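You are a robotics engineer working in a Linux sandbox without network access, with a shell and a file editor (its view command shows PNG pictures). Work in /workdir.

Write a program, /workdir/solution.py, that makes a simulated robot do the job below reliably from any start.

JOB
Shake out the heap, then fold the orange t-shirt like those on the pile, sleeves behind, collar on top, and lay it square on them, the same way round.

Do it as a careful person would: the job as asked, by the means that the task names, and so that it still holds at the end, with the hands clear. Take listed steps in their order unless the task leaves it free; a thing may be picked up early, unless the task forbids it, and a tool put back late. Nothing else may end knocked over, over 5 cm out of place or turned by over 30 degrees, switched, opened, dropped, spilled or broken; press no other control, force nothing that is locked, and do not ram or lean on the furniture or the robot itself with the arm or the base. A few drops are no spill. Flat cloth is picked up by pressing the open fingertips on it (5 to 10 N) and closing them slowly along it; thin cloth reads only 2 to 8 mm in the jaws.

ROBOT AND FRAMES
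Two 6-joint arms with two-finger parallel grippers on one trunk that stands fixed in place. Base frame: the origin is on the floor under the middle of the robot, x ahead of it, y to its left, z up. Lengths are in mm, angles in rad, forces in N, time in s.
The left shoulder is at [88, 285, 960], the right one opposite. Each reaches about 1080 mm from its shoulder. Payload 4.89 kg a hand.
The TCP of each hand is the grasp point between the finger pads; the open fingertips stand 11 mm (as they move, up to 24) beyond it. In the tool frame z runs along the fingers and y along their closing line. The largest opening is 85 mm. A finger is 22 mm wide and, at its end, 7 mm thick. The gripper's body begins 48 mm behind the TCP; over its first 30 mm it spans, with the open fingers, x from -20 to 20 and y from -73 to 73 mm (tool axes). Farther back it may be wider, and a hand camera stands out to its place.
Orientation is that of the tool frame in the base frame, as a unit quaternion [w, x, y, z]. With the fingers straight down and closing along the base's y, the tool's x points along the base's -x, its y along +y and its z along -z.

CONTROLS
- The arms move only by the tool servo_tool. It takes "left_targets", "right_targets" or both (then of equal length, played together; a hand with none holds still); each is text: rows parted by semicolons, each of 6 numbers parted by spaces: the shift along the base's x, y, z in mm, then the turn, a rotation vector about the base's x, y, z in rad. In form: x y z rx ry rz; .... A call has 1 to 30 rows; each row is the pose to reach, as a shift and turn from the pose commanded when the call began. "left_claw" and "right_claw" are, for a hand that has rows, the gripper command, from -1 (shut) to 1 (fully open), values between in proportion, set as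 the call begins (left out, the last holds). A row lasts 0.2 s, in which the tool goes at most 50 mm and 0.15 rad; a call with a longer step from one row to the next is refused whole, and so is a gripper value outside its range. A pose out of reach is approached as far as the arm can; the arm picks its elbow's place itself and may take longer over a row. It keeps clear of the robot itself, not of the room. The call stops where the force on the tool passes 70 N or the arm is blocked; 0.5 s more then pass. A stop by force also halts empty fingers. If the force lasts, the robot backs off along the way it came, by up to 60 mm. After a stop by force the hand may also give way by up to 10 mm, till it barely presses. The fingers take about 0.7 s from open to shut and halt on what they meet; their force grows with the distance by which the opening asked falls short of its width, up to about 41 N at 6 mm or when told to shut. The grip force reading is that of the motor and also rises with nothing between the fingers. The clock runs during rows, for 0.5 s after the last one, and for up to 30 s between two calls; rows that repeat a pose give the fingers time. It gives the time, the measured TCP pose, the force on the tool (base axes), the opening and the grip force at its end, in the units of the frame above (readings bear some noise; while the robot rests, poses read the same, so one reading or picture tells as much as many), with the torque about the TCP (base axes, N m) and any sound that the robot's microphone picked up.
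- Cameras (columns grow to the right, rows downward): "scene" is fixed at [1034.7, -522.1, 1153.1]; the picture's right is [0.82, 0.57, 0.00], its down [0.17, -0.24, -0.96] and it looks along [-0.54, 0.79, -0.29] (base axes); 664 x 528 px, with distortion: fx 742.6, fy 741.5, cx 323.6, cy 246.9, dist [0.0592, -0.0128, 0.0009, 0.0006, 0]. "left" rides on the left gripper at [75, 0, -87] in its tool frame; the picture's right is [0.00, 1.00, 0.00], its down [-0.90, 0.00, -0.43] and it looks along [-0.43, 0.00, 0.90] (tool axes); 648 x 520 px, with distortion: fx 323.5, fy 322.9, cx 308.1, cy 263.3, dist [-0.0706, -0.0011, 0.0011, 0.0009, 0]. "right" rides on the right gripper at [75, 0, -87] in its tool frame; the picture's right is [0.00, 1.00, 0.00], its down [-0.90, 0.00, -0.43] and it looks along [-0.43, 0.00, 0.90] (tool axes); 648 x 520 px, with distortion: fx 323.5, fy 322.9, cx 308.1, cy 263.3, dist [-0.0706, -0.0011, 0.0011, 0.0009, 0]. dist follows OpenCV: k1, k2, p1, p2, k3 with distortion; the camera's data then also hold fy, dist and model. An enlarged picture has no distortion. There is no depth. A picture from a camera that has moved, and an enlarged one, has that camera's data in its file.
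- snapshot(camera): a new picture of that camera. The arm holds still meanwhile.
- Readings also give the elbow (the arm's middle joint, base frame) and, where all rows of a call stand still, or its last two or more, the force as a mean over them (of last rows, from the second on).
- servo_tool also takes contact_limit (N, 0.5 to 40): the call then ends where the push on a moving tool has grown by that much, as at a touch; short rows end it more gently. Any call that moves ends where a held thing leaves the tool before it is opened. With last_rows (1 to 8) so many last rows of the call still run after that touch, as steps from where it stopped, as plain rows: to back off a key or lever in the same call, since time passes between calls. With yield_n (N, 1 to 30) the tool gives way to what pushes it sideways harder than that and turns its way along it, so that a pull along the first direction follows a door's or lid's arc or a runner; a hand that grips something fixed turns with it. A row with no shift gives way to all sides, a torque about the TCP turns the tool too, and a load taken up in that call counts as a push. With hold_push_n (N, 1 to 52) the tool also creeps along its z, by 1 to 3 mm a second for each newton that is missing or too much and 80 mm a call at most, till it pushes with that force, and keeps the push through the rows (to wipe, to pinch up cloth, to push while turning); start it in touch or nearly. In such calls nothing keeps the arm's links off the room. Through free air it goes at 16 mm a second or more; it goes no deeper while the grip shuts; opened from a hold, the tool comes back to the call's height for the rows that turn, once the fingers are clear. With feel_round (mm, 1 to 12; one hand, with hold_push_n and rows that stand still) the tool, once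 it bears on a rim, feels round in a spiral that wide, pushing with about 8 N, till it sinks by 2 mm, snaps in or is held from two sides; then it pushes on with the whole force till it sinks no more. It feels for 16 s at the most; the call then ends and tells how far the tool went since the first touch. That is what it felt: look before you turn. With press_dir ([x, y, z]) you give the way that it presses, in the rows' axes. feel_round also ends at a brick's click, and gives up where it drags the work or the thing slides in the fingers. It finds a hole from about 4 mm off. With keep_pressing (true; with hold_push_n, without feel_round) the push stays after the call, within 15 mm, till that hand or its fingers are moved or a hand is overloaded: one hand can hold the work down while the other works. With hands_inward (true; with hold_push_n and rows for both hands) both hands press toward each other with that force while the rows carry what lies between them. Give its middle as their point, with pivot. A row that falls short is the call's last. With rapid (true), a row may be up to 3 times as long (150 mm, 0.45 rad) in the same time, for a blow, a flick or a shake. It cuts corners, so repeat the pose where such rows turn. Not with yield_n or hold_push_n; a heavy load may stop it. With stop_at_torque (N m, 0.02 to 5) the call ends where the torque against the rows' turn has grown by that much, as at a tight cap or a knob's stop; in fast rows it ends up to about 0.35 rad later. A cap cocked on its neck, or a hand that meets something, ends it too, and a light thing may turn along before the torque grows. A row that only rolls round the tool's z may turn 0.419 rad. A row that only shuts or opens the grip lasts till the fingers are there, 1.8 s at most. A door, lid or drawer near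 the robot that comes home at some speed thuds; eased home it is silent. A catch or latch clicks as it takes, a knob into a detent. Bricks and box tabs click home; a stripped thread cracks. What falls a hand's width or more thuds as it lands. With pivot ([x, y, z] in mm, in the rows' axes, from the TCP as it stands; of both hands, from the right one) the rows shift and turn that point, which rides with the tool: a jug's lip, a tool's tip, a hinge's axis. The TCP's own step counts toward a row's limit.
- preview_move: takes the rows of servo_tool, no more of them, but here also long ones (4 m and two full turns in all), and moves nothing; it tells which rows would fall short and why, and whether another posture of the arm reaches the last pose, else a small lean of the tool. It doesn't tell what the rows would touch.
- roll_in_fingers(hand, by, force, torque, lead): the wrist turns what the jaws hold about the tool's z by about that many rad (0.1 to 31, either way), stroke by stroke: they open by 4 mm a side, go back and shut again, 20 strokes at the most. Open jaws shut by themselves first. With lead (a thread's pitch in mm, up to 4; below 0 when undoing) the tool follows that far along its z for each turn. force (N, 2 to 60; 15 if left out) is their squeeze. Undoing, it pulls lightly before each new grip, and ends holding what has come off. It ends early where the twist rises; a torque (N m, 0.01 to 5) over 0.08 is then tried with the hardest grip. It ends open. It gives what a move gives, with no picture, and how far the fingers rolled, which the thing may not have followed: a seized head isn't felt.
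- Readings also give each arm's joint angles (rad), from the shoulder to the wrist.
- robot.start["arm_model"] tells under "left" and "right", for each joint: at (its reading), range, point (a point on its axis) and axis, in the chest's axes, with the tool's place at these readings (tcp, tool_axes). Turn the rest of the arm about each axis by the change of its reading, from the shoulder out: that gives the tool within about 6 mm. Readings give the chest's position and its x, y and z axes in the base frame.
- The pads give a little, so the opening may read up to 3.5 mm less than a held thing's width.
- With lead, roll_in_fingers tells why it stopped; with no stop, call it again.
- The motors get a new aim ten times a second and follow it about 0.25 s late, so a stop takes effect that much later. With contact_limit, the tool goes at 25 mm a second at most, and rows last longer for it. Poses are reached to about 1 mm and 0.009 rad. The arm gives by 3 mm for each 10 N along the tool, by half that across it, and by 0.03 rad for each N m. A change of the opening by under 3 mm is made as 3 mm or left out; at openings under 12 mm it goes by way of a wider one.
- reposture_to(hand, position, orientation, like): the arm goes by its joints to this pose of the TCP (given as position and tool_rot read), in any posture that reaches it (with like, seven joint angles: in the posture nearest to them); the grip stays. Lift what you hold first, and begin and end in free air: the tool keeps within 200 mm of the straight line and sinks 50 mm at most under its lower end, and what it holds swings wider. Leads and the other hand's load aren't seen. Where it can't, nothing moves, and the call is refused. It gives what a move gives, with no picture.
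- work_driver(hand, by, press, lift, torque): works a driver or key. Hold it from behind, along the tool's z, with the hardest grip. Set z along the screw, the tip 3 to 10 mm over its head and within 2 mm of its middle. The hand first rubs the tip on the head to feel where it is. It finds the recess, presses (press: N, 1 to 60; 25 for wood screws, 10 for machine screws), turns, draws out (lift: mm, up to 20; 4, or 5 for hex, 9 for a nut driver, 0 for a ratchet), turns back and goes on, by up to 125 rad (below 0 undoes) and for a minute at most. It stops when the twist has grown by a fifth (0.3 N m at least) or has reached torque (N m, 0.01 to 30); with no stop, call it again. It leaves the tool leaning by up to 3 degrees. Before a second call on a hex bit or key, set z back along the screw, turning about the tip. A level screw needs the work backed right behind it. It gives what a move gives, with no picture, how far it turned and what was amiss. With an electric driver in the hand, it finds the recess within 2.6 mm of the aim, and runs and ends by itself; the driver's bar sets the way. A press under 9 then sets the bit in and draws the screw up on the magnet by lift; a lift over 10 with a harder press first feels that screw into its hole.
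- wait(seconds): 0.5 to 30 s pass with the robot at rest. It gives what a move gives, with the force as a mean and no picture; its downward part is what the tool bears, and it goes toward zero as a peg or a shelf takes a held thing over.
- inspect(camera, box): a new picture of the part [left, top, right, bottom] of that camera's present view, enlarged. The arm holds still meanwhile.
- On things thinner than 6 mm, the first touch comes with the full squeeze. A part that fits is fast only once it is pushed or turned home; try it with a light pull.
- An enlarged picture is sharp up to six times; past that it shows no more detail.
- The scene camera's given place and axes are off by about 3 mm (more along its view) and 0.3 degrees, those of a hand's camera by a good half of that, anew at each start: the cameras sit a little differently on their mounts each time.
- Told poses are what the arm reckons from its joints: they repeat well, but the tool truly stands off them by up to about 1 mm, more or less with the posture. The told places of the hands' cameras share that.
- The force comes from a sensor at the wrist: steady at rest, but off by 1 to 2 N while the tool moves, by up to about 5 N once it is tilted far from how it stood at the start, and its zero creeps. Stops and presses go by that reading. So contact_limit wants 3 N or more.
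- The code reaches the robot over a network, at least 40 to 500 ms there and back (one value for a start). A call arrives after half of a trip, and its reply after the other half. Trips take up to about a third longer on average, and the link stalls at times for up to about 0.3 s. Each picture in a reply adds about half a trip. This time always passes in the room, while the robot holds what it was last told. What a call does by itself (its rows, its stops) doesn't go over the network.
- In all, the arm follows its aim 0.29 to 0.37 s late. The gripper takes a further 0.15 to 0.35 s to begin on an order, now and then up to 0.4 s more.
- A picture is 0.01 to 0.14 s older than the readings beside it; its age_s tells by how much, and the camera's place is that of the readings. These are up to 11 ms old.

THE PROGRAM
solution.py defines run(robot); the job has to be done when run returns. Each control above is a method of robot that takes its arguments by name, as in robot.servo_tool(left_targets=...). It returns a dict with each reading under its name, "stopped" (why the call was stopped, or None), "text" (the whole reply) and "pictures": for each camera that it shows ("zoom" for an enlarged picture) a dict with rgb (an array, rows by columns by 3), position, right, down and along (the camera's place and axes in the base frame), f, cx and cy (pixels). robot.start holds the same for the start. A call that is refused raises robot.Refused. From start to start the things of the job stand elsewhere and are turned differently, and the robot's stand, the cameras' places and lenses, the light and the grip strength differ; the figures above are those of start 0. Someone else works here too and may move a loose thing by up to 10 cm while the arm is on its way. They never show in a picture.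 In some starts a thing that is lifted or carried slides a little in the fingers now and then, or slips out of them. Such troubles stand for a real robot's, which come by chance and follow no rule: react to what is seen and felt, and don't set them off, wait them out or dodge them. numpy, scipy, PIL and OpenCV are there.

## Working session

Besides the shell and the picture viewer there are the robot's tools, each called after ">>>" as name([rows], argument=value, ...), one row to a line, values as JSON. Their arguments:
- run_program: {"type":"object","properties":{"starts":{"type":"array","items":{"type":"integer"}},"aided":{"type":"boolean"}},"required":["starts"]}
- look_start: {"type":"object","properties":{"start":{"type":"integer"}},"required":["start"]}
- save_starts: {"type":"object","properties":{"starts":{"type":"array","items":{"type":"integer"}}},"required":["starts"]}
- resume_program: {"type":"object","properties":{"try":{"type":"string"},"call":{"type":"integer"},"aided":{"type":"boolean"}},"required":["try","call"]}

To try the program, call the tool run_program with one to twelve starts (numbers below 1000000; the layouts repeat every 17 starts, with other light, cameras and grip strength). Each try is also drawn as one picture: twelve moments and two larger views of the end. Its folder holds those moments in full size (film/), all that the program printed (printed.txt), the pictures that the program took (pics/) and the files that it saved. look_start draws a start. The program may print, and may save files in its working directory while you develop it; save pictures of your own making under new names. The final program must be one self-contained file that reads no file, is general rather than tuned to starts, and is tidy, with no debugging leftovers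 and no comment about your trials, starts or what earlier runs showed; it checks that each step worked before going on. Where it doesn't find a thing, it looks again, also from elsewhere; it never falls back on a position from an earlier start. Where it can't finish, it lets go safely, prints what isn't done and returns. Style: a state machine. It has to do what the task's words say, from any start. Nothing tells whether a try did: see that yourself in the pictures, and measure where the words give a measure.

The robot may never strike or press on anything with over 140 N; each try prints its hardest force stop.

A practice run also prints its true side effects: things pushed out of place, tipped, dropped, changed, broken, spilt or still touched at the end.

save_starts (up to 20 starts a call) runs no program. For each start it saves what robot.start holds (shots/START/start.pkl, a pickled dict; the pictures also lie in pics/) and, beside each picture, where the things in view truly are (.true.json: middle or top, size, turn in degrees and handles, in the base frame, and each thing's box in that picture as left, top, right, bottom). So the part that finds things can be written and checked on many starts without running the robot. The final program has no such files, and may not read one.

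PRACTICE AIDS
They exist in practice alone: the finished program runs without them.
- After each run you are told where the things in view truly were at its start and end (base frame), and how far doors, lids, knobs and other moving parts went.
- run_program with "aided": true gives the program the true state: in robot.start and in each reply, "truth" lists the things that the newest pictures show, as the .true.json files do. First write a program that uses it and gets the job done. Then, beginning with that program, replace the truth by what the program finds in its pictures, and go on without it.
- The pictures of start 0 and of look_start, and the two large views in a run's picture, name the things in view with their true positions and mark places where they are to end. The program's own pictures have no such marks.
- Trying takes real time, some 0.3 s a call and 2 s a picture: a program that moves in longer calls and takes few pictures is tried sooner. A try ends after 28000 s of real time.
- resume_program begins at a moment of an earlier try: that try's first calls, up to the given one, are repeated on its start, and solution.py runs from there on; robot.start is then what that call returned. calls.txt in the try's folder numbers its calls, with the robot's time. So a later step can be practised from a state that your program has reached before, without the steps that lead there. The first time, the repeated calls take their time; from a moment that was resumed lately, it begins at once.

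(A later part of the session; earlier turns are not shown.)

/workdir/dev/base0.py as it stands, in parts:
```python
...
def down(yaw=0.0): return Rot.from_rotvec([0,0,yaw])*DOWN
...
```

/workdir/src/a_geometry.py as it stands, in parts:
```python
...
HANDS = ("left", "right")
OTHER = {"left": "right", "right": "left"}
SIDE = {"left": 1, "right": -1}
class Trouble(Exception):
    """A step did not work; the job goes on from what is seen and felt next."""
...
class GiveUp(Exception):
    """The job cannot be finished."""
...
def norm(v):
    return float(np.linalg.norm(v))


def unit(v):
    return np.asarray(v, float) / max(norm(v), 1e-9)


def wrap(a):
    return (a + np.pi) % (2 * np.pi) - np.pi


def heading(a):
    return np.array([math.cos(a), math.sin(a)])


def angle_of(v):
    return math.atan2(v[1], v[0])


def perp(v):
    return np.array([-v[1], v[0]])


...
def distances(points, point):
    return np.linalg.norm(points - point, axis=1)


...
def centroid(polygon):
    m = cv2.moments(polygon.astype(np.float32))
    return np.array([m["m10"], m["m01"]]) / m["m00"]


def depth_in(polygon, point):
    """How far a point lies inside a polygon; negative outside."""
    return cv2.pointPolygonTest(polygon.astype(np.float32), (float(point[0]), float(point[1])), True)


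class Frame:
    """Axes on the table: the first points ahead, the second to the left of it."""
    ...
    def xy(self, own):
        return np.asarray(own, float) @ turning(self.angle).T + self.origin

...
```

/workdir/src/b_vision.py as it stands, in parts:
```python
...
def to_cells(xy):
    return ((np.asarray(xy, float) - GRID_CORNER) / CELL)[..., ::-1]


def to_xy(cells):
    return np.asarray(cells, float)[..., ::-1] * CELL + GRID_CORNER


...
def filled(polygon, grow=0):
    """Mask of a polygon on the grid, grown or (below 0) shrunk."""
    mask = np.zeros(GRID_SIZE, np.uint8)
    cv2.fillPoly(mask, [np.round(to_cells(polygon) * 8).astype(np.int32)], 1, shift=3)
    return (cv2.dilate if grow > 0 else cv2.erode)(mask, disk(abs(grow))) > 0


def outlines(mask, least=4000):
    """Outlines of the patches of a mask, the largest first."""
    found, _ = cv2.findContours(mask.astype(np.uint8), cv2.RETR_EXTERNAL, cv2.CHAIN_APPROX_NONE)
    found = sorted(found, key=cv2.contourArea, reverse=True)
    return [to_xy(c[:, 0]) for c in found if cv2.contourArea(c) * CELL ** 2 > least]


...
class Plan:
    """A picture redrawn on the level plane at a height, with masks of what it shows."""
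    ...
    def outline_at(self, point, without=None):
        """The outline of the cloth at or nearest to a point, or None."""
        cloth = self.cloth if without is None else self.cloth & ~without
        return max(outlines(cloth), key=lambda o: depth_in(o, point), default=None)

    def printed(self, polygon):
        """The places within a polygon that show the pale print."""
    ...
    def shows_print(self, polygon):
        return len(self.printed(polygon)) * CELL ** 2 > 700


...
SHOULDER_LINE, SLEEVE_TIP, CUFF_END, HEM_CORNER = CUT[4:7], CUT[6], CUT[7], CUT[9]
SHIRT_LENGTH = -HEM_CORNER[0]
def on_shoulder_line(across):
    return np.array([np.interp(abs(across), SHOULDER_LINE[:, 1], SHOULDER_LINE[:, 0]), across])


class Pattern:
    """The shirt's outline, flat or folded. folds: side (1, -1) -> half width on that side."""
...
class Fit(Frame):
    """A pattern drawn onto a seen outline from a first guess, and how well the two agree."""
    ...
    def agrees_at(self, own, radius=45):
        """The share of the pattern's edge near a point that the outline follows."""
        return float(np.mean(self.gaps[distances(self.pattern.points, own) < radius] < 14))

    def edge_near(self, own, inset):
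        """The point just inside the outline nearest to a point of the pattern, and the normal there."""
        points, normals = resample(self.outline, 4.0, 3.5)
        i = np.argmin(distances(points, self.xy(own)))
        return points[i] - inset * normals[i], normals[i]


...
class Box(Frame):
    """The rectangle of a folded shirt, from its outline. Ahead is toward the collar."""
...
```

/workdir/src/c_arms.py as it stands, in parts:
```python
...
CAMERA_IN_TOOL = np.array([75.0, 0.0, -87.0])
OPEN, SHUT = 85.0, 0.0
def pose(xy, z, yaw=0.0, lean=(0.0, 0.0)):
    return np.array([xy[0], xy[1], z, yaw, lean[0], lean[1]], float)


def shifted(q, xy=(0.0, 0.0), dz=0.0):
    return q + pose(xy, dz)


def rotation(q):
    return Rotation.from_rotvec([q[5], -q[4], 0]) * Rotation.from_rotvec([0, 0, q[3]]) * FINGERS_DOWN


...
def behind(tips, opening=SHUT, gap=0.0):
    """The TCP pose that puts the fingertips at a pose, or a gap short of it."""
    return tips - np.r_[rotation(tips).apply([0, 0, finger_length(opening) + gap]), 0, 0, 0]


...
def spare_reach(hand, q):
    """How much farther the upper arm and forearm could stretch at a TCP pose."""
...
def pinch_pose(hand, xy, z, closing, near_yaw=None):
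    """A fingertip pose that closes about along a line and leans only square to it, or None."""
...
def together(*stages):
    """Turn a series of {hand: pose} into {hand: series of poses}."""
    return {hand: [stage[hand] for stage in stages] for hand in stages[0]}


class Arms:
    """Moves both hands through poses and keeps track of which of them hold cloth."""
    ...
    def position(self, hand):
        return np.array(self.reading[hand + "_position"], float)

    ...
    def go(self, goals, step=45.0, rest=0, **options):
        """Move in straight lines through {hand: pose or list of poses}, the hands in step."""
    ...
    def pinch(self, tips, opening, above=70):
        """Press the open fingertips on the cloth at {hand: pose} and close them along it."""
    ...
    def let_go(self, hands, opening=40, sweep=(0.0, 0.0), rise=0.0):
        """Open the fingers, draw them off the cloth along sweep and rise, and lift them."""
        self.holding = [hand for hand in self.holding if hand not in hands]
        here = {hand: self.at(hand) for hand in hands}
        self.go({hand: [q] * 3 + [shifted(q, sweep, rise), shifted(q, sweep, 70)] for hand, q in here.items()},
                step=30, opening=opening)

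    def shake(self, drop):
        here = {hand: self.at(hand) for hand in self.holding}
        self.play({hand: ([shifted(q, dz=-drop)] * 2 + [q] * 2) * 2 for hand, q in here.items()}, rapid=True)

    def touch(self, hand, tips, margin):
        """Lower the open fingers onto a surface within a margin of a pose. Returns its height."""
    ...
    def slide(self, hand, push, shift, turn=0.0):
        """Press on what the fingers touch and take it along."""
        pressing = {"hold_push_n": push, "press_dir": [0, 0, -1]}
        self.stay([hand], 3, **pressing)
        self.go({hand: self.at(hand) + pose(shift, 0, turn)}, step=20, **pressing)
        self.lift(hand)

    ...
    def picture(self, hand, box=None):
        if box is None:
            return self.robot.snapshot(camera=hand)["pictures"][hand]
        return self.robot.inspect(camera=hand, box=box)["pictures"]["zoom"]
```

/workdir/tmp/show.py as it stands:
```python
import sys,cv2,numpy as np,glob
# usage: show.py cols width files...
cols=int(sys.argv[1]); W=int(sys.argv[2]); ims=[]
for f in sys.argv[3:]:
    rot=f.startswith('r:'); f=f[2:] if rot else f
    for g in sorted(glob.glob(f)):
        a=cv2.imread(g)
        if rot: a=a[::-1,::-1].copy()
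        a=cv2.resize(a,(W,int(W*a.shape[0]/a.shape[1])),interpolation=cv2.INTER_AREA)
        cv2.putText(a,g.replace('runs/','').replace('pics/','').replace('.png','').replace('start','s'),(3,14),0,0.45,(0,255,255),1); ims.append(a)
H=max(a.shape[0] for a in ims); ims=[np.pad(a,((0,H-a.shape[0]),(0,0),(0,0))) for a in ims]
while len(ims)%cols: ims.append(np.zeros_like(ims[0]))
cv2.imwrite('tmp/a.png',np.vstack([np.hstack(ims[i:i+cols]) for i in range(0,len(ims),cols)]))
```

```bash
cd /workdir/src && cat > d_job.py <<'E'
class Span:
    """Two hands that hold one edge of the cloth and move as one."""

    def __init__(self, arms):
        left, right = (arms.at(hand)[:2] for hand in HANDS)
        self.middle = (left + right) / 2
        self.gap = norm(left - right)
        self.angle = angle_of(left - right) - np.pi / 2
        self.yaws = {hand: arms.at(hand)[3] - self.angle for hand in HANDS}

    def poses(self, middle, z, angle, lean=0.0, wider=0.0):
        """Both TCP poses, with the fingertips about a middle and at height z."""
        frame = Frame(middle, angle)
        return {hand: behind(pose(frame.xy((0, SIDE[hand] * (self.gap + wider) / 2)), z,
                                  angle + self.yaws[hand], lean * frame.ahead)) for hand in HANDS}


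def arch(count):
    """Shares of the way and of the height along a half turn of cloth about a fold."""
    return [((1 - math.cos(t)) / 2, math.sin(t)) for t in np.linspace(0, np.pi, count + 1)[1:]]


def drape(length, t):
    """Reach and height of the held edge of cloth that lies flat at t = 0 and hangs at t = pi / 2."""
    return length * abs(math.cos(t)) ** 1.48, length * math.sin(t) ** 1.48


# ---------------------------------------------------------------- the job

TABLE_HEIGHT, PILE_HEIGHT = 730.0, 42.0      # first guesses; both are felt before they matter
BENCH_VIEW = [90, 0, 530, 353]               # the part of a hand's picture that is clear of the fingers
FLAT = Pattern()
FOLDED = Pattern({1: 95, -1: 95}, 230)
MOST_VISITS = 14


def find_mat(plans):
    """The x of the mat's near edge and the y of its right and left ends, or None."""
    mat, seen = (np.any([getattr(plan, name) for plan in plans], axis=0) for name in ("mat", "seen"))
    columns = np.flatnonzero(mat.sum(axis=0) > 40)
    rows = mat.argmax(axis=0)[columns]
    edged = seen[np.maximum(rows - 8, 0), columns]
    if edged.sum() < 150:
        return None
    near = np.percentile(rows[edged], 35)
    columns = columns[rows < near + 40]
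    (x, right), (_, left) = to_xy([(columns.min(), near), (columns.max(), near)])
    return x, right, left


def find_folded(plan):
    """The fit of the folded shirt that shows its print, or None."""
    fits = [find_pattern(FOLDED, outline, 0) for outline in outlines(plan.cloth, 25000) if plan.shows_print(outline)]
    fits = [fit for fit in fits if fit.match > 0.3 and fit.cover > 0.8 and plan.shows_print(fit.polygon)]
    return max(fits, key=lambda fit: fit.match, default=None)


class Job:
    """The states of the job. Each is a method that returns the next state, or None at the end."""

    def __init__(self, robot):
        self.arms = Arms(robot)
        self.visits = Counter()
        self.table = TABLE_HEIGHT
        self.pile_top = TABLE_HEIGHT + PILE_HEIGHT
        self.mat_end = None       # y of the mat's left end
        self.bench = None         # the place of work, from the middle of its near edge
        self.pile = None          # the pile as last seen
        self.home = None          # where the pile belongs, while it is away from there
        self.where = None         # where the shirt was last seen or put
        self.shirt = None         # its last Fit or Box
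        self.folds = {}           # the side folds made so far
        self.grips = {}           # the fingertip poses for the next pinch
        self.left_to_do = "the shirt is not shaken out, folded or laid on the pile"

    def run(self, state=None):
        state = state or self.survey
        try:
            while state:
                self.visits[state.__name__] += 1
                if self.visits[state.__name__] > MOST_VISITS:
                    raise GiveUp(f"too many attempts at '{state.__name__}'")
                state = self.attempt(state)
            print("Done: the shirt lies folded on the pile.")
        except GiveUp as reason:
            self.stand_down()
            print(f"Not done: {self.left_to_do} ({reason}).")

    def attempt(self, state):
        try:
            return state()
        except Missed as miss:
            print(f"{state.__name__}: {miss}")
            return state
        except Trouble as trouble:
            print(f"{state.__name__}: {trouble}")
            return self.recover

    # ------------------------------------------------------------ looking

    def parked(self, hand):
        return pose(self.bench.xy((-30, 380 * SIDE[hand])), self.table + 220, self.bench.angle)

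    def park(self, *hands):
        self.arms.go({hand: self.parked(hand) for hand in hands}, opening=OPEN)

    def look_at_bench(self, hand="right", across=-20):
        """The plan of the bench and the shirt's outline in it."""
        view = pose(self.bench.xy((50, across)), self.table + 470, self.bench.angle, 0.13 * self.bench.ahead)
        goals = {hand: view}
        if not self.arms.holding:
            goals[OTHER[hand]] = self.parked(OTHER[hand])
        self.arms.go(goals, opening=OPEN)
        plan = Plan(self.arms.picture(hand, BENCH_VIEW), self.table + 4)
        return plan, plan.outline_at(self.where, without=filled(self.pile.polygon, 25))

    def look_down(self, hand, point, surface):
        """The plan of a surface from a camera plumb over a point."""
        for lean in np.arange(0, 1.0, 0.03):
            view = pose(point, surface + 410, -SIDE[hand] * np.pi / 2, (lean, 0.27 * SIDE[hand]))
            view[:3] -= rotation(view).apply(CAMERA_IN_TOOL)
            if spare_reach(hand, view) > 8:
                break
        self.arms.go({hand: view, OTHER[hand]: self.parked(OTHER[hand])}, rest=1, opening=OPEN)
        return Plan(self.arms.picture(hand), surface)

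    def look_at_pile(self, surface):
        """Measure the pile from above, following it if it is not where it was."""
        point = self.pile.origin
        for aside in ((0, 0), (0, -100), (-100, 0), (0, 60)):
            plan = self.look_down("left", point + aside, surface)
            fit = find_folded(plan)
            if fit is None:
                continue
            outline = outlines(plan.cloth & filled(fit.polygon, 40))[0]
            box = Box(outline, fit.angle)
            if box.own(plan.printed(fit.polygon).mean(axis=0))[0] > 0:
                box = Box(outline, fit.angle + np.pi)
            if norm(box.origin - point - aside) < 45:
                return plan, box
            point = box.origin
        raise Trouble("the pile is not in sight")

    # ------------------------------------------------------------ finding things

    def survey(self):
        """Find the mat, the pile and the shirt, and choose the place of work."""
        pictures = []
        for x, lean in ((640, 0.13), (600, -0.35), (680, 0.45)):
            self.arms.go({hand: pose((x, 180 + 200 * SIDE[hand]), self.table + 470, 0, (lean, 0)) for hand in HANDS},
                         rest=1, opening=OPEN)
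            pictures += [self.arms.picture(hand) for hand in HANDS]
            plans = [Plan(picture, self.table) for picture in pictures]
            mat = find_mat(plans)
            piles = [fit for fit in (find_folded(Plan(picture, self.pile_top)) for picture in pictures) if fit]
            if mat is None or not piles:
                continue
            pile = max(piles, key=lambda fit: fit.match)
            heaps = [outline for plan in plans for outline in outlines(plan.cloth & ~filled(pile.polygon, 60), 12000)]
            if heaps:
                break
        else:
            raise GiveUp("the mat, the pile or the shirt is not in sight")
        near, right, self.mat_end = mat
        self.where = np.mean([centroid(outline) for outline in heaps], axis=0)
        self.pile = Frame(pile.polygon.mean(axis=0), pile.angle)
        self.pile.origin = centroid(pile.polygon)
        self.bench = Frame((near, max(min(0, pile.polygon[:, 1].min() - 300), right + 250)), 0)
        return self.measure

    def measure(self):
        """Feel the heights of the pile and the table, and take the pile's size."""
        _, self.pile = self.look_at_pile(self.pile_top)
        self.pile_top = self.arms.touch("left", self.pressing_pose(self.pile_top), 25)
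        plan, self.pile = self.look_at_pile(self.pile_top)
        spot = self.bench.xy((60, -200))
        self.table = self.arms.touch("right", pose(spot, self.table), 25)
        return self.find_end

    def pressing_pose(self, z):
        """On the pile, with the arm kept back from the table's end."""
        back = np.clip(self.pile.origin[1] + 170 - self.mat_end, 0, 45)
        return pose(self.pile.origin - (0, back), z, self.pile.angle - np.pi / 2)

    # ------------------------------------------------------------ shaking out

    def find_end(self):
        """Choose the end of the heap that lies farthest out."""
        for _ in range(3):
            hand = "left" if self.where[1] > -80 else "right"
            plan = self.look_down(hand, self.where, self.table + 10)
            outline = plan.outline_at(self.where, without=filled(self.pile.polygon, 25))
            if outline is None:
                return self.survey
            was, self.where = self.where, centroid(outline)
            if norm(self.where - was) < 50:
                break
        ends = outline[np.argsort(-distances(outline, self.where))][::8]
        for end in ends:
            inward = unit(outline[distances(outline, end) < 50].mean(axis=0) - end)
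            point = end + 24 * inward
            if self.bench.own(point)[0] < 10 or depth_in(self.pile.polygon, point) > -45:
                continue
            for hand in HANDS:
                tips = pinch_pose(hand, point, self.table, inward)
                if tips is not None:
                    self.grips = {hand: tips}
                    return self.pick_up
        raise GiveUp("the shirt lies out of reach")

    def pick_up(self):
        (hand,) = self.grips
        self.park(OTHER[hand])
        try:
            self.arms.pinch(self.grips, 40, above=140)
        except Missed:
            return self.find_end
        return self.shake_out

    def shake_out(self):
        """Let the shirt hang from one hand, shake it, and trail it along the bench."""
        (hand,) = self.arms.holding
        side, here = SIDE[hand], self.arms.at(hand)

        def over(across, height, yaw, lean=(0, 0)):
            return pose(self.bench.xy((130, side * across)), self.table + height, self.bench.angle - side * yaw, lean)

        aside = shifted(self.parked(OTHER[hand]), self.bench.xy((-60, -100 * side)) - self.bench.origin, 50)
        self.arms.go({hand: [pose(here[:2], max(here[2], self.table + 220), here[3]), over(60, 570, 0.4)],
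                      OTHER[hand]: aside}, opening=OPEN)
        self.arms.shake(80)
        self.arms.go({hand: over(-220, 490, 0.5, (0.4, -0.4 * side))})
        self.arms.go({hand: [over(-200, 410, 0.5), over(200, 45, 0.3)]}, step=40)
        self.where = self.bench.xy((130, 0))
        return self.draw_out

    def draw_out(self):
        """Take the trailing corner too, pull the shirt taut between the hands and lay it out."""
        (holder,) = self.arms.holding
        hand = OTHER[holder]
        _, outline = self.look_at_bench(hand, 120 * SIDE[hand])
        if outline is None:
            raise Trouble("the trailing corner is not in sight")
        end = outline[np.argmax(distances(outline, self.arms.position(holder)[:2]))]
        inward = unit(outline[distances(outline, end) < 50].mean(axis=0) - end)
        tips = pinch_pose(hand, end + 20 * inward, self.table, perp(inward))
        if tips is None:
            raise Trouble("the trailing corner is out of reach")
        self.arms.pinch({hand: tips}, 40, above=90)
        span = self.stretch(290)
        if span.gap < 370:
            self.arms.let_go([holder])
            return self.shake_out
        self.lay(span, 290, 355, 35)
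        return self.judge

    def stretch(self, hanging):
        """Lift what both hands hold over the bench and move them apart till it is taut."""
        span, middle, angle = Span(self.arms), self.bench.xy((150, 0)), self.bench.angle
        z = self.table + hanging + 36
        self.arms.go(together(span.poses(0.7 * span.middle + 0.3 * middle, self.table + 146, span.angle),
                              span.poses(middle, z, angle)), step=40)
        for _ in range(4):
            if self.arms.go(Span(self.arms).poses(middle, z, angle, wider=70), contact_limit=3):
                break
        span = Span(self.arms)
        span.gap -= 6
        return span

    def lay(self, span, hanging, start, end):
        """Lower hanging cloth while drawing it from one depth on the bench to another."""
        def at(depth, height):
            return span.poses(self.bench.xy((depth, 0)), self.table + height, self.bench.angle)

        way = np.sign(end - start)
        self.arms.go(at(start, hanging + 36), step=40, rest=2)
        self.arms.go(together(at(start + 20 * way, hanging - 34), at(end - 30 * way, 39), at(end, 14)), step=35)
        self.arms.let_go(HANDS)
        self.where = self.bench.xy((170, 0))

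    def judge(self):
        """See how the shirt lies and choose what it needs next."""
        plan, outline = self.look_at_bench()
        if outline is None:
            return self.survey
        self.where, self.folds = centroid(outline), {}
        self.shirt = fit = find_pattern(FLAT, outline)
        if fit.match < 0.33 or fit.cover < 0.52 or fit.outside > 2500:
            return self.find_end
        back_up = not plan.shows_print(outline)
        if back_up and self.lies_flat(fit):
            self.left_to_do = "the shirt is not folded or laid on the pile"
            return self.fold_side
        # Each hand needs the sleeve that lies on its side once the shirt is face down.
        sides = {hand: SIDE[hand] * (1 if back_up else -1) for hand in HANDS}
        edges = {hand: fit.edge_near(on_shoulder_line(195 * sides[hand]), 8) for hand in HANDS}
        grips = {hand: pinch_pose(hand, point, self.table, normal, self.bench.angle - 0.8 * SIDE[hand])
                 for hand, (point, normal) in edges.items()}
        line = unit(edges["left"][0] - edges["right"][0])
        if line @ self.bench.left > 0.4 and all(tips is not None for tips in grips.values()):
            self.grips = grips
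            return self.spread
        for hand in sorted(HANDS, key=lambda h: -fit.agrees_at(SLEEVE_TIP * [1, sides[h]], 70)):
            point, _ = fit.edge_near((SLEEVE_TIP + CUFF_END) / 2 * [1, sides[hand]], 22)
            tips = pinch_pose(hand, point, self.table, fit.left)
            if tips is not None:
                self.grips = {hand: tips}
                return self.pick_up
        return self.find_end

    def lies_flat(self, fit):
        hem = self.bench.own(fit.xy((-SHIRT_LENGTH, 0)))
        placed = abs(wrap(fit.angle - self.bench.angle)) < 0.15 and 0 < hem[0] < 75 and abs(hem[1]) < 60
        sleeves = min(fit.agrees_at(SLEEVE_TIP * [1, side], 100) for side in (1, -1))
        corners = min(fit.agrees_at(HEM_CORNER * [1, side], 70) for side in (1, -1))
        return placed and fit.match > 0.68 and fit.cover > 0.94 and sleeves > 0.5 and corners > 0.7

    def spread(self):
        """Hold the shirt by both sleeves, shake it and lay it face down, collar away."""
        try:
            self.arms.pinch(self.grips, 30, above=90)
        except Missed:
            return self.judge
        span = self.stretch(390)
        self.arms.shake(110)
        self.lay(span, 390, -30, 365)
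        return self.judge

    # ------------------------------------------------------------ folding

    def look_at_folds(self):
        """Follow the shirt through its side folds; one that went wrong shows in the outline."""
        _, outline = self.look_at_bench()
        if outline is None:
            raise Trouble("the shirt is not in sight")
        self.shirt = fit = Fit(Pattern(self.folds), outline, self.shirt)
        if fit.match < 0.55 or fit.cover < 0.9 or fit.outside > 900:
            raise Trouble("the shirt is not folded neatly")
        own = fit.own(outline)
        for side in self.folds:
            edge = (side * own[:, 1] > 40) & (own[:, 0] < -60) & (own[:, 0] > 30 - SHIRT_LENGTH)
            self.folds[side] = float(np.median(side * own[edge, 1]))
        return fit, own

    def fold_side(self):
        """Fold one side with its sleeve onto the back."""
        fit, own = self.look_at_folds()
        side = -1 if 1 in self.folds else 1
        half = self.pile.width / 2 - 3
        line = half + np.clip(half - self.folds.get(-side, half), -8, 8)
        far, near = HANDS if side == 1 else HANDS[::-1]
        tip = own[np.argmax(own @ unit((0.3, side)))]
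        points = {far: fit.xy(tip - (15, 14 * side)), near: fit.edge_near((HEM_CORNER + (22, 0)) * [1, side], 8)[0]}
        tips = {far: pose(points[far], self.table, fit.angle, 0.3 * fit.ahead),
                near: pose(points[near], self.table, fit.angle, 0.25 * fit.ahead)}
        self.arms.pinch(tips, 26)
        paths = {}
        for hand, lands in ((far, 16), (near, 10)):
            way = 2 * (side * fit.own(points[hand])[1] - line - 1.5)
            paths[hand] = [behind(shifted(tips[hand], -side * fit.left * way * share, lands * share + 0.4 * way * height))
                           for share, height in arch(8)]
        self.arms.go(paths, step=25)
        self.arms.let_go(HANDS, 30)
        self.folds[side] = line
        return self.fold_hem if len(self.folds) == 2 else self.fold_side

    def fold_hem(self):
        """Draw the shirt nearer by its hem and lay the hem over onto the shoulders."""
        fit, own = self.look_at_folds()
        middle = (self.folds[1] - self.folds[-1]) / 2
        hem = np.median(own[(np.abs(own[:, 1] - middle) < 75) & (own[:, 0] < -300), 0])
        grip = fit.xy((hem + 8, middle))
        self.arms.pinch({hand: pose(grip + 70 * SIDE[hand] * fit.left, self.table, fit.angle - SIDE[hand] * np.pi / 2)
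                         for hand in HANDS}, 30)
        span = Span(self.arms)
        start = grip - fit.ahead * max(self.bench.own(fit.origin)[0] - 300, 30)
        way = 2 * (-hem - self.pile.length) - 42
        self.arms.go(together(span.poses(grip - 15 * fit.ahead, self.table + 15, fit.angle),
                              span.poses(start, self.table + 15, fit.angle)), step=30)
        self.arms.go(together(*(span.poses(start + fit.ahead * way * share, self.table + 15 + 8 * share + 135 * height,
                                           fit.angle) for share, height in arch(10))), step=35)
        self.arms.let_go(HANDS, 30, sweep=35 * fit.ahead)
        self.where = start + fit.ahead * (way - 60)
        self.left_to_do = "the shirt is not laid on the pile"
        return self.turn_shirt

    def look_at_packet(self, angle):
        """Measure the folded shirt from above."""
        for _ in range(3):
            plan = self.look_down("right", self.where, self.table + 15)
            outline = plan.outline_at(self.where, without=filled(self.pile.polygon, 20))
            if outline is None:
                break
            was, self.shirt = self.where, Box(outline, angle)
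            self.where = self.shirt.origin
            if norm(self.where - was) > 45:
                continue
            if np.abs(self.shirt.size - self.pile.size).max() > 24 or self.shirt.sticks_out > 18:
                raise Trouble("the shirt is not folded neatly")
            return self.shirt
        raise Trouble("the shirt is not in sight")

    def turn_shirt(self):
        """Turn the folded shirt round on the table, so that its fold is away."""
        box = self.look_at_packet(self.shirt.angle)
        place = self.bench.xy((200, -130))
        turn = wrap(self.bench.angle - box.angle) - np.pi
        self.arms.touch("right", pose(box.origin, self.table + 22, box.angle + np.pi / 2), 24)
        self.arms.slide("right", 3, place - box.origin, turn)
        self.where, self.shirt = place, Frame(place, box.angle + turn)
        return self.fetch_pile

    # ------------------------------------------------------------ stacking

    def move_pile(self, place, top):
        self.arms.touch("left", self.pressing_pose(top), 30)
        self.arms.slide("left", 8, place - self.pile.origin)
        self.pile = Frame(place, self.pile.angle)

    def fetch_pile(self):
        """Slide the pile to where both hands reach over it."""
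        _, self.pile = self.look_at_pile(self.pile_top)
        place = self.bench.xy((160, 150))
        if norm(self.pile.origin - place) < 30:
            return self.stack
        if self.home is None:
            self.home = self.pile
        self.move_pile(place, self.pile_top)
        return self.fetch_pile

    def stack(self):
        """Lift the shirt by its fold and turn it over onto the pile, the collar end first."""
        box, pile = self.look_at_packet(self.shirt.angle), self.pile
        angle = float(wrap(box.angle + np.pi))
        away = heading(angle)
        grip = box.origin + away * (box.length / 2 - 14)
        self.arms.pinch({hand: pose(grip + 70 * SIDE[hand] * perp(away), self.table + 8, angle - SIDE[hand] * np.pi / 2)
                         for hand in HANDS}, 44)
        span, length = Span(self.arms), box.length - 16
        tail, top = grip - away * length, self.pile_top + length + 30
        rise = [span.poses(tail + away * (drape(length, t)[0] + 10 * t), self.table + 8 + drape(length, t)[1], angle,
                           wider=2 * t) for t in np.linspace(0, np.pi / 2, 6)[1:]]
        self.arms.go(together(*rise, span.poses(tail + 30 * away, top, angle, 0.3, 4)), step=30)
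        tail = pile.xy((pile.length / 2 - 3, 0))
        self.arms.go(span.poses(tail + 5 * pile.ahead, top, pile.angle, 0.8, 4), step=30, rest=2)
        fall = [span.poses(tail - pile.ahead * drape(length, t)[0], self.pile_top + 10 + drape(length, t)[1] - 6.4 * t,
                           pile.angle, 0.95 - 0.1 * t, 4) for t in np.linspace(1.45, 0, 8)]
        self.arms.go(together(*fall), step=25)
        self.arms.let_go(HANDS, 26, sweep=-42 * pile.ahead, rise=10)
        return self.check_stack

    def check_stack(self):
        plan = self.look_down("left", self.pile.origin, self.pile_top + 15)
        outline = plan.outline_at(self.pile.origin)
        self.shirt = Box(outline, self.pile.angle)
        self.left_to_do = "the pile is not back in its place"
        return self.return_pile

    def return_pile(self):
        """Slide the pile back to where it stood."""
        _, self.pile = self.look_at_pile(self.pile_top + 15)
        if norm(self.pile.origin - self.home.origin) > 25:
            self.move_pile(self.home.origin, self.pile_top + 22)
            return self.return_pile
        self.home = None
        self.park(*HANDS)
        return None

    # ------------------------------------------------------------ after trouble

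    def recover(self):
        arms = self.arms
        if len(arms.holding) == 2:
            arms.let_go(["right"])
        if arms.holding:
            return self.shake_out
        arms.let_go(HANDS, OPEN)
        return self.judge if self.bench else self.survey

    def stand_down(self):
        self.arms.let_go(HANDS, OPEN)


def run(robot):
    Job(robot).run()
E
cat > hook.py <<'E'


# ================= development hook =================
import time as _time, pickle as _pickle, os as _os, traceback as _tb
_LOG=[]; _N=[0]; _T0=_time.time(); _PLAN=[None]; _DRAW=[]; _STATE=['']; _K=[0]
def log(*a):
    if not _LOG: _LOG.append(open('log.txt','w'))
    __import__('builtins').print(*a,file=_LOG[0],flush=True)
def print(*a): log('PRINT',*a)
def I(v): return np.round(v).astype(int).tolist()
def _flush():
    p=_PLAN[0]; _PLAN[0]=None
    if p is None or p.state=='survey' and not _DRAW: _DRAW.clear(); return
    im=p.rgb.copy(); txt=[]
    for kind,d in _DRAW:
        if kind=='poly': cv2.polylines(im,[np.round(to_cells(d)*8).astype(np.int32)],True,(255,255,0),1,cv2.LINE_AA,3)
        elif kind=='pt': cv2.circle(im,tuple(int(v) for v in to_cells(d[:2])),3,(0,80,255),-1)
        else: txt.append(d)
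    c,r=p.focus
    c0,r0=np.maximum(to_cells(np.array(c)-r).astype(int),0); n=int(r)
    im=im[r0:r0+n,c0:c0+n][::-1,::-1]; im=cv2.resize(im,(360,360),interpolation=cv2.INTER_CUBIC)
    for k,t in enumerate([f'{p.n} {p.state}']+txt[-2:]): cv2.putText(im,t,(3,354-14*k),0,0.42,(255,255,255),1,cv2.LINE_AA)
    _K[0]+=1; cv2.imwrite('v%03d_%s.png'%(p.n,p.state),im[:,:,::-1]); _DRAW.clear()
_plan_init=Plan.__init__
def _pi(self,picture,height):
    _plan_init(self,picture,height); _flush(); self.n=_N[0]; self.state=_STATE[0]; c=picture['position']
    self.focus=((c[0]+255,c[1]+20),330) if 'dist' not in picture or not np.any(picture['dist']) else (((800,c[1]),400) if self.state=='survey' else (c[:2],190))
    _PLAN[0]=self
Plan.__init__=_pi
_inside=[0]; _fp=find_pattern
def _note(f):
    t='m%.2f c%.2f o%d a%d %s'%(f.match,f.cover,f.outside,math.degrees(f.angle),I(f.origin)); log('   fit',t); _DRAW.extend([('poly',f.polygon),('txt',t)])
def find_pattern(*a):
    _inside[0]=1; f=_fp(*a); _inside[0]=0; _note(f); return f
_fit_init=Fit.__init__
def _fi(self,*a):
    _fit_init(self,*a)
    if not _inside[0]: _note(self)
Fit.__init__=_fi
_box_init=Box.__init__
def _bi(self,*a):
    _box_init(self,*a); t='%s %s a%.1f out%d'%(I(self.origin),I(self.size),math.degrees(self.angle),self.sticks_out); log('   box',t)
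    _DRAW[:]=[('poly',self.polygon),('txt',t)]
Box.__init__=_bi
_pinch=Arms.pinch
def _p(self,tips,*a,**k):
    _DRAW.extend(('pt',q) for q in tips.values()); _flush(); return _pinch(self,tips,*a,**k)
Arms.pinch=_p
class _Spy:
    def __init__(s,r): s.r=r; s.start=r.start; s.Refused=r.Refused; s.arms=None
    def __getattr__(s,name):
        def call(**kw):
            r=getattr(s.r,name)(**kw); _N[0]+=1
            if 'left_position' in r and s.arms:
                s.arms.reading=r; a=s.arms
                log(_N[0],'r%.0f t%.0f'%(_time.time()-_T0,r['time_s']),(r.get('stopped') or '')[17:80],
                    *['%s%s y%.2f l%.2f F%s w%s'%(h[0].upper(),I(a.position(h)),a.at(h)[3],norm(a.at(h)[4:]),I(r[h+'_contact_force']),r[h+'_grip_width']) for h in HANDS if h+'_targets' in kw])
                extra=[l for l in r['text'].split('\n') if l and not l.startswith(('left','right','chest','time_s','stopped'))]
                if extra: log('   text',' | '.join(extra)[:300])
            elif r.get('truth'):
                for t in r['truth']:
                    if 'orange' in t['name']: log('   truth',{k:(I(t[k]) if k!='lies_open' else t[k]) for k in t if k in('centre','yaw','top_z','own_corners','neck','lies_open')})
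            return r
        return call
def _pack(v):
    if isinstance(v,(Frame,Pattern)): return {'__c':type(v).__name__,**{k:_pack(x) for k,x in v.__dict__.items()}}
    return v
def _unpack(v):
    if isinstance(v,dict) and '__c' in v:
        o=object.__new__(globals()[v['__c']]); o.__dict__.update({k:_unpack(x) for k,x in v.items() if k!='__c'}); return o
    return v
_attempt=Job.attempt
def _a(self,state):
    n=state.__name__; log('== %s (after call %d)'%(n,_N[0]),'table %.1f top %.1f'%(self.table,self.pile_top),self.folds or '')
    if self.visits[n]>STOP.get(n,99) or self.arms.reading['time_s']>LIMIT: _flush(); raise SystemError('stop at '+n)
    _pickle.dump((n,self.arms.holding,{k:_pack(v) for k,v in self.__dict__.items() if k!='arms'}),open('state_%d_%s.pkl'%(_N[0],n),'wb'))
    _STATE[0]=n
    return _attempt(self,state)
Job.attempt=_a
STOP={}; LIMIT=1e9; RESUME=None; EXTRA=None
def run(robot):
    spy=_Spy(robot); job=Job(spy); spy.arms=job.arms; state=None
    try:
        if RESUME:
            n,job.arms.holding,d=_pickle.load(open(RESUME,'rb')); job.__dict__.update({k:_unpack(v) for k,v in d.items()})
            _N[0]=int(_os.path.basename(RESUME).split('_')[1]); job.visits[n]-=1; state=getattr(job,n)
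            if 'left_position' not in robot.start: job.arms.reading=spy.wait(seconds=0.5)
        if EXTRA: state=EXTRA(job,state)
        if state or not EXTRA: job.run(state)
    except SystemError as e: log(e)
    except Exception: log(_tb.format_exc()); __import__('builtins').print('CRASH')
    _flush()
E
cat > ../tmp/mk.sh <<'E'
#!/bin/bash
# mk.sh 'python settings' | mk.sh final
cd /workdir; cat src/a_geometry.py src/b_vision.py src/c_arms.py src/d_job.py > solution.py
if [ "$1" != final ]; then cat src/hook.py >> solution.py; [ -n "$2" ] && cat $2 >> solution.py; echo "$1" >> solution.py; fi
python3 -c "import solution"
E
cd /workdir; tmp/mk.sh "STOP={'pick_up':0}"; python3 - <<'E'
import pickle,time,math,json,sys
sys.path.insert(0,'/workdir')
import os; os.chdir('/tmp')
import solution as S, numpy as np
for s in range(17):
    st=pickle.load(open(f'/workdir/shots/{s}/start.pkl','rb')); pics=[st['pictures'][h] for h in S.HANDS]
    t=time.time(); mat=S.find_mat([S.Plan(p,730) for p in pics]); fs=[S.find_folded(S.Plan(p,772)) for p in pics]
    print(s,mat and S.I(mat),[f and (round(f.match,2),S.I(S.centroid(f.polygon)),round(math.degrees(f.angle))) for f in fs],'%.1fs'%(time.time()-t),S.I(st['left_position']),S.I(st['right_position']))
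E
```

```text
0 [594, -618, 612] [(0.55, [840, 386], 0), None] 0.3s [530, 380, 996] [546, -126, 1075]
1 [592, -566, 766] [(0.66, [809, 562], -4), None] 0.2s [451, 432, 1004] [557, -65, 1091]
2 [594, -634, 662] [(0.62, [776, 435], 16), None] 0.2s [465, 385, 1003] [546, -126, 1089]
3 None [(0.58, [541, 288], 88), (0.6, [545, 259], 89)] 0.2s [531, 581, 1072] [561, -18, 1040]
4 [592, -628, 662] [None, None] 0.1s [581, 467, 1002] [540, -150, 1059]
5 [594, -534, 614] [None, None] 0.2s [592, 307, 1038] [554, -89, 1029]
6 [336, 94, 572] [(0.61, [514, 357], 98), None] 0.2s [431, 413, 1082] [560, -26, 1015]
7 [642, -534, 760] [None, None] 0.2s [627, 478, 1065] [558, -35, 1061]
8 [596, -626, 560] [(0.58, [870, 373], 9), None] 0.2s [693, 359, 1000] [536, -165, 1035]
9 [594, -612, 664] [None, None] 0.1s [588, 349, 997] [547, -123, 1069]
10 [646, -612, 708] [(0.69, [879, 551], -21), None] 0.2s [534, 444, 1101] [547, -124, 1042]
11 [594, -576, 662] [(0.6, [839, 439], 23), None] 0.2s [547, 357, 1039] [586, -134, 1043]
12 [594, -596, 562] [(0.72, [740, 379], -12), None] 0.2s [577, 308, 1040] [602, -172, 1024]
13 [642, -568, 608] [None, None] 0.2s [582, 344, 1086] [624, -127, 1030]
14 [596, -460, 764] [None, None] 0.2s [572, 552, 1044] [559, -41, 1003]
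15 [594, -556, 710] [(0.55, [829, 519], 13), None] 0.2s [645, 442, 1011] [556, -70, 1073]
16 [592, -614, 664] [None, None] 0.2s [539, 324, 1043] [547, -123, 1074]
```

```bash
cd /workdir; sed -i 's/self.pile.origin\[1\] + 170 - self.mat_end/self.pile.origin[1] + 155 - self.mat_end/' src/d_job.py; python3 - <<'E'
import re
p='/workdir/src/d_job.py'; s=open(p).read()
s=s.replace("""        self.pile = Frame(pile.polygon.mean(axis=0), pile.angle)
        self.pile.origin = centroid(pile.polygon)
""","""        self.pile = Frame(centroid(pile.polygon), pile.angle)
""")
open(p,'w').write(s)
E
tmp/mk.sh "STOP={'pick_up':0}"
```

```text
(no output)
```

>>> run_program(starts=[0,1,4,5,7,8,9,10,11,12,13,14])

```text
start 0: the program ran to its end; ended at 22 s after 13 calls; force stops 0; side effects: none; picture: runs/019_start0/film.png
truly, at the start (base frame, mm): orange t-shirt middle [836.0, 146.0, 762.0], its own corners (two of the hem, then the upper outer ends) [[758.0, 130.0, 731.0], [829.0, 148.0, 731.0], [898.0, 55.0, 731.0], [771.0, 214.0, 731.0]], the middle of its top edge [922.0, 134.0, 735.0], 20% lying open; folded orange t-shirt middle [872.0, 374.0, 761.0], turned -88.0 degrees; folded orange t-shirt middle [883.0, 368.0, 740.0], turned -91.0 degrees
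truly, at the end (base frame, mm): orange t-shirt middle [836.0, 146.0, 762.0], its own corners (two of the hem, then the upper outer ends) [[758.0, 130.0, 731.0], [829.0, 148.0, 731.0], [898.0, 55.0, 731.0], [771.0, 214.0, 731.0]], the middle of its top edge [922.0, 134.0, 735.0], 20% lying open; folded orange t-shirt middle [872.0, 374.0, 761.0], turned -88.0 degrees; folded orange t-shirt middle [883.0, 368.0, 740.0], turned -91.0 degrees; duster middle [1132.0, -113.0, 747.0], its own corners [[1091.0, 4.0, 732.0], [1140.0, -71.0, 731.0], [1183.0, -207.0, 731.0], [1151.0, -47.0, 733.0]], 22% lying open

start 1: the program ran to its end; ended at 26 s after 13 calls; force stops 0; side effects: none; picture: runs/019_start1/film.png
truly, at the start (base frame, mm): orange t-shirt middle [843.0, 281.0, 762.0], its own corners (two of the hem, then the upper outer ends) [[769.0, 310.0, 731.0], [838.0, 287.0, 731.0], [847.0, 171.0, 731.0], [825.0, 374.0, 731.0]], the middle of its top edge [909.0, 225.0, 735.0], 20% lying open
truly, at the end (base frame, mm): orange t-shirt middle [843.0, 281.0, 762.0], its own corners (two of the hem, then the upper outer ends) [[769.0, 310.0, 731.0], [838.0, 287.0, 731.0], [847.0, 171.0, 731.0], [825.0, 374.0, 731.0]], the middle of its top edge [909.0, 225.0, 735.0], 20% lying open; folded orange t-shirt middle [843.0, 563.0, 761.0], turned -90.0 degrees; folded orange t-shirt middle [853.0, 554.0, 740.0], turned -92.0 degrees

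start 4: the program ran to its end; ended at 18 s after 14 calls; force stops 0; side effects: none; picture: runs/019_start4/film.png
truly, at the start (base frame, mm): orange t-shirt middle [825.0, 194.0, 762.0], its own corners (two of the hem, then the upper outer ends) [[748.0, 212.0, 731.0], [820.0, 199.0, 731.0], [846.0, 86.0, 731.0], [794.0, 283.0, 731.0]], the middle of its top edge [900.0, 149.0, 735.0], 21% lying open; folded orange t-shirt middle [898.0, 483.0, 761.0], turned -65.0 degrees; folded orange t-shirt middle [910.0, 478.0, 740.0], turned -67.0 degrees
truly, at the end (base frame, mm): orange t-shirt middle [825.0, 194.0, 762.0], its own corners (two of the hem, then the upper outer ends) [[748.0, 212.0, 731.0], [820.0, 199.0, 731.0], [846.0, 86.0, 731.0], [794.0, 283.0, 731.0]], the middle of its top edge [900.0, 149.0, 735.0], 21% lying open; folded orange t-shirt middle [898.0, 483.0, 761.0], turned -65.0 degrees; folded orange t-shirt middle [910.0, 478.0, 740.0], turned -67.0 degrees
CRASH

start 5: the program ran to its end; ended at 23 s after 13 calls; force stops 0; side effects: none; picture: runs/019_start5/film.png
truly, at the start (base frame, mm): orange t-shirt middle [792.0, 167.0, 762.0], its own corners (two of the hem, then the upper outer ends) [[713.0, 172.0, 731.0], [786.0, 171.0, 731.0], [829.0, 63.0, 731.0], [747.0, 250.0, 731.0]], the middle of its top edge [873.0, 134.0, 735.0], 21% lying open; folded orange t-shirt middle [861.0, 427.0, 761.0], turned -86.0 degrees; folded orange t-shirt middle [875.0, 422.0, 740.0], turned -88.0 degrees
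truly, at the end (base frame, mm): orange t-shirt middle [792.0, 167.0, 762.0], its own corners (two of the hem, then the upper outer ends) [[713.0, 172.0, 731.0], [786.0, 171.0, 731.0], [829.0, 63.0, 731.0], [747.0, 250.0, 731.0]], the middle of its top edge [873.0, 134.0, 735.0], 21% lying open; folded orange t-shirt middle [861.0, 427.0, 761.0], turned -86.0 degrees; folded orange t-shirt middle [875.0, 422.0, 740.0], turned -88.0 degrees

start 7: the program ran to its end; ended at 23 s after 13 calls; force stops 0; side effects: none; picture: runs/019_start7/film.png
truly, at the start (base frame, mm): orange t-shirt middle [826.0, 234.0, 762.0], its own corners (two of the hem, then the upper outer ends) [[747.0, 229.0, 731.0], [819.0, 238.0, 731.0], [876.0, 136.0, 731.0], [770.0, 311.0, 731.0]], the middle of its top edge [910.0, 212.0, 735.0], 21% lying open; folded orange t-shirt middle [854.0, 571.0, 761.0], turned -122.0 degrees; folded orange t-shirt middle [856.0, 564.0, 740.0], turned -125.0 degrees
truly, at the end (base frame, mm): orange t-shirt middle [826.0, 234.0, 762.0], its own corners (two of the hem, then the upper outer ends) [[747.0, 229.0, 731.0], [819.0, 238.0, 731.0], [876.0, 136.0, 731.0], [770.0, 311.0, 731.0]], the middle of its top edge [910.0, 212.0, 735.0], 21% lying open

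start 8: the program ran to its end; ended at 21 s after 13 calls; force stops 0; side effects: none; picture: runs/019_start8/film.png
truly, at the start (base frame, mm): orange t-shirt middle [796.0, 36.0, 762.0], its own corners (two of the hem, then the upper outer ends) [[717.0, 45.0, 731.0], [790.0, 40.0, 731.0], [827.0, -70.0, 731.0], [755.0, 121.0, 731.0]], the middle of its top edge [874.0, -2.0, 735.0], 20% lying open; folded orange t-shirt middle [889.0, 365.0, 761.0], turned -80.0 degrees; folded orange t-shirt middle [902.0, 366.0, 740.0], turned -83.0 degrees
truly, at the end (base frame, mm): orange t-shirt middle [796.0, 36.0, 762.0], its own corners (two of the hem, then the upper outer ends) [[717.0, 45.0, 731.0], [790.0, 40.0, 731.0], [827.0, -70.0, 731.0], [755.0, 121.0, 731.0]], the middle of its top edge [874.0, -2.0, 735.0], 20% lying open; duster middle [1132.0, -163.0, 747.0], its own corners [[1091.0, -46.0, 732.0], [1140.0, -121.0, 731.0], [1183.0, -257.0, 731.0], [1151.0, -97.0, 733.0]], 22% lying open

start 9: the program ran to its end; ended at 26 s after 13 calls; force stops 0; side effects: none; picture: runs/019_start9/film.png
truly, at the start (base frame, mm): orange t-shirt middle [863.0, 207.0, 762.0], its own corners (two of the hem, then the upper outer ends) [[789.0, 235.0, 731.0], [859.0, 213.0, 731.0], [869.0, 97.0, 731.0], [844.0, 300.0, 731.0]], the middle of its top edge [931.0, 153.0, 735.0], 21% lying open; folded orange t-shirt middle [788.0, 544.0, 761.0], turned -87.0 degrees; folded orange t-shirt middle [799.0, 538.0, 740.0], turned -90.0 degrees
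truly, at the end (base frame, mm): orange t-shirt middle [863.0, 207.0, 762.0], its own corners (two of the hem, then the upper outer ends) [[789.0, 235.0, 731.0], [859.0, 213.0, 731.0], [869.0, 97.0, 731.0], [844.0, 300.0, 731.0]], the middle of its top edge [931.0, 153.0, 735.0], 21% lying open; duster middle [1132.0, -63.0, 747.0], its own corners [[1091.0, 54.0, 732.0], [1140.0, -21.0, 731.0], [1183.0, -157.0, 731.0], [1151.0, 3.0, 733.0]], 22% lying open

start 10: the program ran to its end; ended at 23 s after 13 calls; force stops 0; side effects: none; picture: runs/019_start10/film.png
truly, at the start (base frame, mm): orange t-shirt middle [834.0, 241.0, 762.0], its own corners (two of the hem, then the upper outer ends) [[755.0, 241.0, 731.0], [828.0, 245.0, 731.0], [879.0, 140.0, 731.0], [784.0, 321.0, 731.0]], the middle of its top edge [917.0, 214.0, 735.0], 20% lying open
truly, at the end (base frame, mm): orange t-shirt middle [834.0, 241.0, 762.0], its own corners (two of the hem, then the upper outer ends) [[755.0, 241.0, 731.0], [828.0, 245.0, 731.0], [879.0, 140.0, 731.0], [784.0, 321.0, 731.0]], the middle of its top edge [917.0, 214.0, 735.0], 20% lying open

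start 11: the program ran to its end; ended at 24 s after 13 calls; force stops 0; side effects: none; picture: runs/019_start11/film.png
truly, at the start (base frame, mm): orange t-shirt middle [825.0, 198.0, 762.0], its own corners (two of the hem, then the upper outer ends) [[748.0, 178.0, 731.0], [818.0, 200.0, 731.0], [893.0, 111.0, 731.0], [756.0, 262.0, 731.0]], the middle of its top edge [912.0, 192.0, 735.0], 21% lying open; folded orange t-shirt middle [869.0, 441.0, 761.0], turned -65.0 degrees
truly, at the end (base frame, mm): orange t-shirt middle [825.0, 198.0, 762.0], its own corners (two of the hem, then the upper outer ends) [[748.0, 178.0, 731.0], [818.0, 200.0, 731.0], [893.0, 111.0, 731.0], [756.0, 262.0, 731.0]], the middle of its top edge [912.0, 192.0, 735.0], 21% lying open; folded orange t-shirt middle [869.0, 441.0, 761.0], turned -65.0 degrees; folded orange t-shirt middle [881.0, 436.0, 740.0], turned -68.0 degrees

start 12: the program ran to its end; ended at 20 s after 13 calls; force stops 0; side effects: none; picture: runs/019_start12/film.png
truly, at the start (base frame, mm): orange t-shirt middle [814.0, 114.0, 762.0], its own corners (two of the hem, then the upper outer ends) [[737.0, 131.0, 731.0], [809.0, 119.0, 731.0], [835.0, 6.0, 731.0], [782.0, 203.0, 731.0]], the middle of its top edge [889.0, 69.0, 735.0], 20% lying open; folded orange t-shirt middle [752.0, 379.0, 761.0], turned -98.0 degrees; folded orange t-shirt middle [761.0, 364.0, 740.0], turned -101.0 degrees
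truly, at the end (base frame, mm): orange t-shirt middle [814.0, 114.0, 762.0], its own corners (two of the hem, then the upper outer ends) [[737.0, 131.0, 731.0], [809.0, 119.0, 731.0], [835.0, 6.0, 731.0], [782.0, 203.0, 731.0]], the middle of its top edge [889.0, 69.0, 735.0], 20% lying open; folded orange t-shirt middle [752.0, 379.0, 761.0], turned -98.0 degrees

start 13: the program ran to its end; ended at 23 s after 13 calls; force stops 0; side effects: none; picture: runs/019_start13/film.png
truly, at the start (base frame, mm): orange t-shirt middle [850.0, 177.0, 762.0], its own corners (two of the hem, then the upper outer ends) [[771.0, 171.0, 731.0], [843.0, 181.0, 731.0], [902.0, 80.0, 731.0], [793.0, 253.0, 731.0]], the middle of its top edge [934.0, 157.0, 735.0], 20% lying open
truly, at the end (base frame, mm): orange t-shirt middle [850.0, 177.0, 762.0], its own corners (two of the hem, then the upper outer ends) [[771.0, 171.0, 731.0], [843.0, 181.0, 731.0], [902.0, 80.0, 731.0], [793.0, 253.0, 731.0]], the middle of its top edge [934.0, 157.0, 735.0], 20% lying open; folded orange t-shirt middle [911.0, 458.0, 761.0], turned -82.0 degrees

start 14: the program ran to its end; ended at 20 s after 13 calls; force stops 0; side effects: none; picture: runs/019_start14/film.png
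truly, at the start (base frame, mm): orange t-shirt middle [845.0, 297.0, 762.0], its own corners (two of the hem, then the upper outer ends) [[766.0, 304.0, 731.0], [839.0, 301.0, 731.0], [880.0, 192.0, 731.0], [802.0, 381.0, 731.0]], the middle of its top edge [925.0, 262.0, 735.0], 21% lying open; folded orange t-shirt middle [784.0, 580.0, 761.0], turned -85.0 degrees; folded orange t-shirt middle [798.0, 576.0, 740.0], turned -88.0 degrees
truly, at the end (base frame, mm): orange t-shirt middle [845.0, 297.0, 762.0], its own corners (two of the hem, then the upper outer ends) [[766.0, 304.0, 731.0], [839.0, 301.0, 731.0], [880.0, 192.0, 731.0], [802.0, 381.0, 731.0]], the middle of its top edge [925.0, 262.0, 735.0], 21% lying open; folded orange t-shirt middle [784.0, 580.0, 761.0], turned -85.0 degrees; folded orange t-shirt middle [798.0, 576.0, 740.0], turned -88.0 degrees
```

```bash
cd /workdir; cat runs/019_start9/log.txt | cut -c1-200; grep -h "^== find_end\|PRINT\|Error" runs/019_*/log.txt; python3 tmp/show.py 8 240 "runs/019_*/v*measure.png" > /dev/null; cp tmp/a.png tmp/b.png; python3 tmp/show.py 6 320 "runs/019_*/v*find_end.png"
```

```text
== survey (after call 0) table 730.0 top 772.0 
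1 r1 t2  L[640, 380, 1200] y0.00 l0.13 F[0, 0, -1] w85.2 R[640, -20, 1200] y0.00 l0.13 F[0, 0, 0] w85.2
   fit m0.61 c0.86 o0 a-2 [897, 535]
   fit m0.58 c0.81 o272 a85 [788, 649]
== measure (after call 3) table 730.0 top 772.0 
4 r5 t8  L[774, 492, 1078] y-1.57 l0.27 F[2, 0, 0] w85.2 R[566, -379, 950] y-0.00 l0.00 F[0, 1, 0] w85.2
   fit m0.56 c0.84 o0 a-1 [904, 546]
   box [788, 542] [212, 171] a2.9 out4
6 r9 t11  L[788, 506, 808] y-1.53 l0.00 F[1, 0, -1] w85.2
7 r11 t14 (left hand): the force on the tool changed by as much as was as L[788, 507, 782] y-1.53 l0.00 F[0, -1, 0] w85.2
8 r14 t16  L[787, 493, 1078] y-1.57 l0.27 F[1, 0, 0] w85.2 R[566, -380, 951] y-0.00 l0.00 F[0, 0, 0] w85.2
   fit m0.58 c0.85 o0 a-1 [904, 545]
   box [788, 541] [212, 173] a2.9 out3
10 r17 t20  R[656, -200, 765] y0.00 l0.01 F[0, 0, 0] w85.2
11 r19 t22 (right hand): the force on the tool changed by as much as was a R[656, -200, 741] y0.00 l0.00 F[0, 0, 1] w85.2
== find_end (after call 11) table 730.1 top 770.9 
12 r20 t25  L[894, 158, 1048] y-1.57 l0.32 F[2, 0, 1] w85.2 R[566, -379, 950] y0.00 l0.00 F[0, 1, -1] w85.2
== pick_up (after call 13) table 730.1 top 770.9 
stop at pick_up
== find_end (after call 11) table 730.2 top 770.6 
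== find_end (after call 11) table 730.0 top 771.7 
== find_end (after call 11) table 730.1 top 770.1 
== find_end (after call 11) table 730.2 top 770.7 
== find_end (after call 11) table 729.2 top 771.1 
== find_end (after call 11) table 730.0 top 771.5 
== find_end (after call 11) table 730.1 top 771.1 
PRINT measure: the pile is not in sight
AttributeError: 'Frame' object has no attribute 'polygon'
== find_end (after call 11) table 729.3 top 771.2 
== find_end (after call 11) table 730.1 top 771.2 
== find_end (after call 11) table 730.1 top 770.8 
== find_end (after call 11) table 730.1 top 770.9 
```

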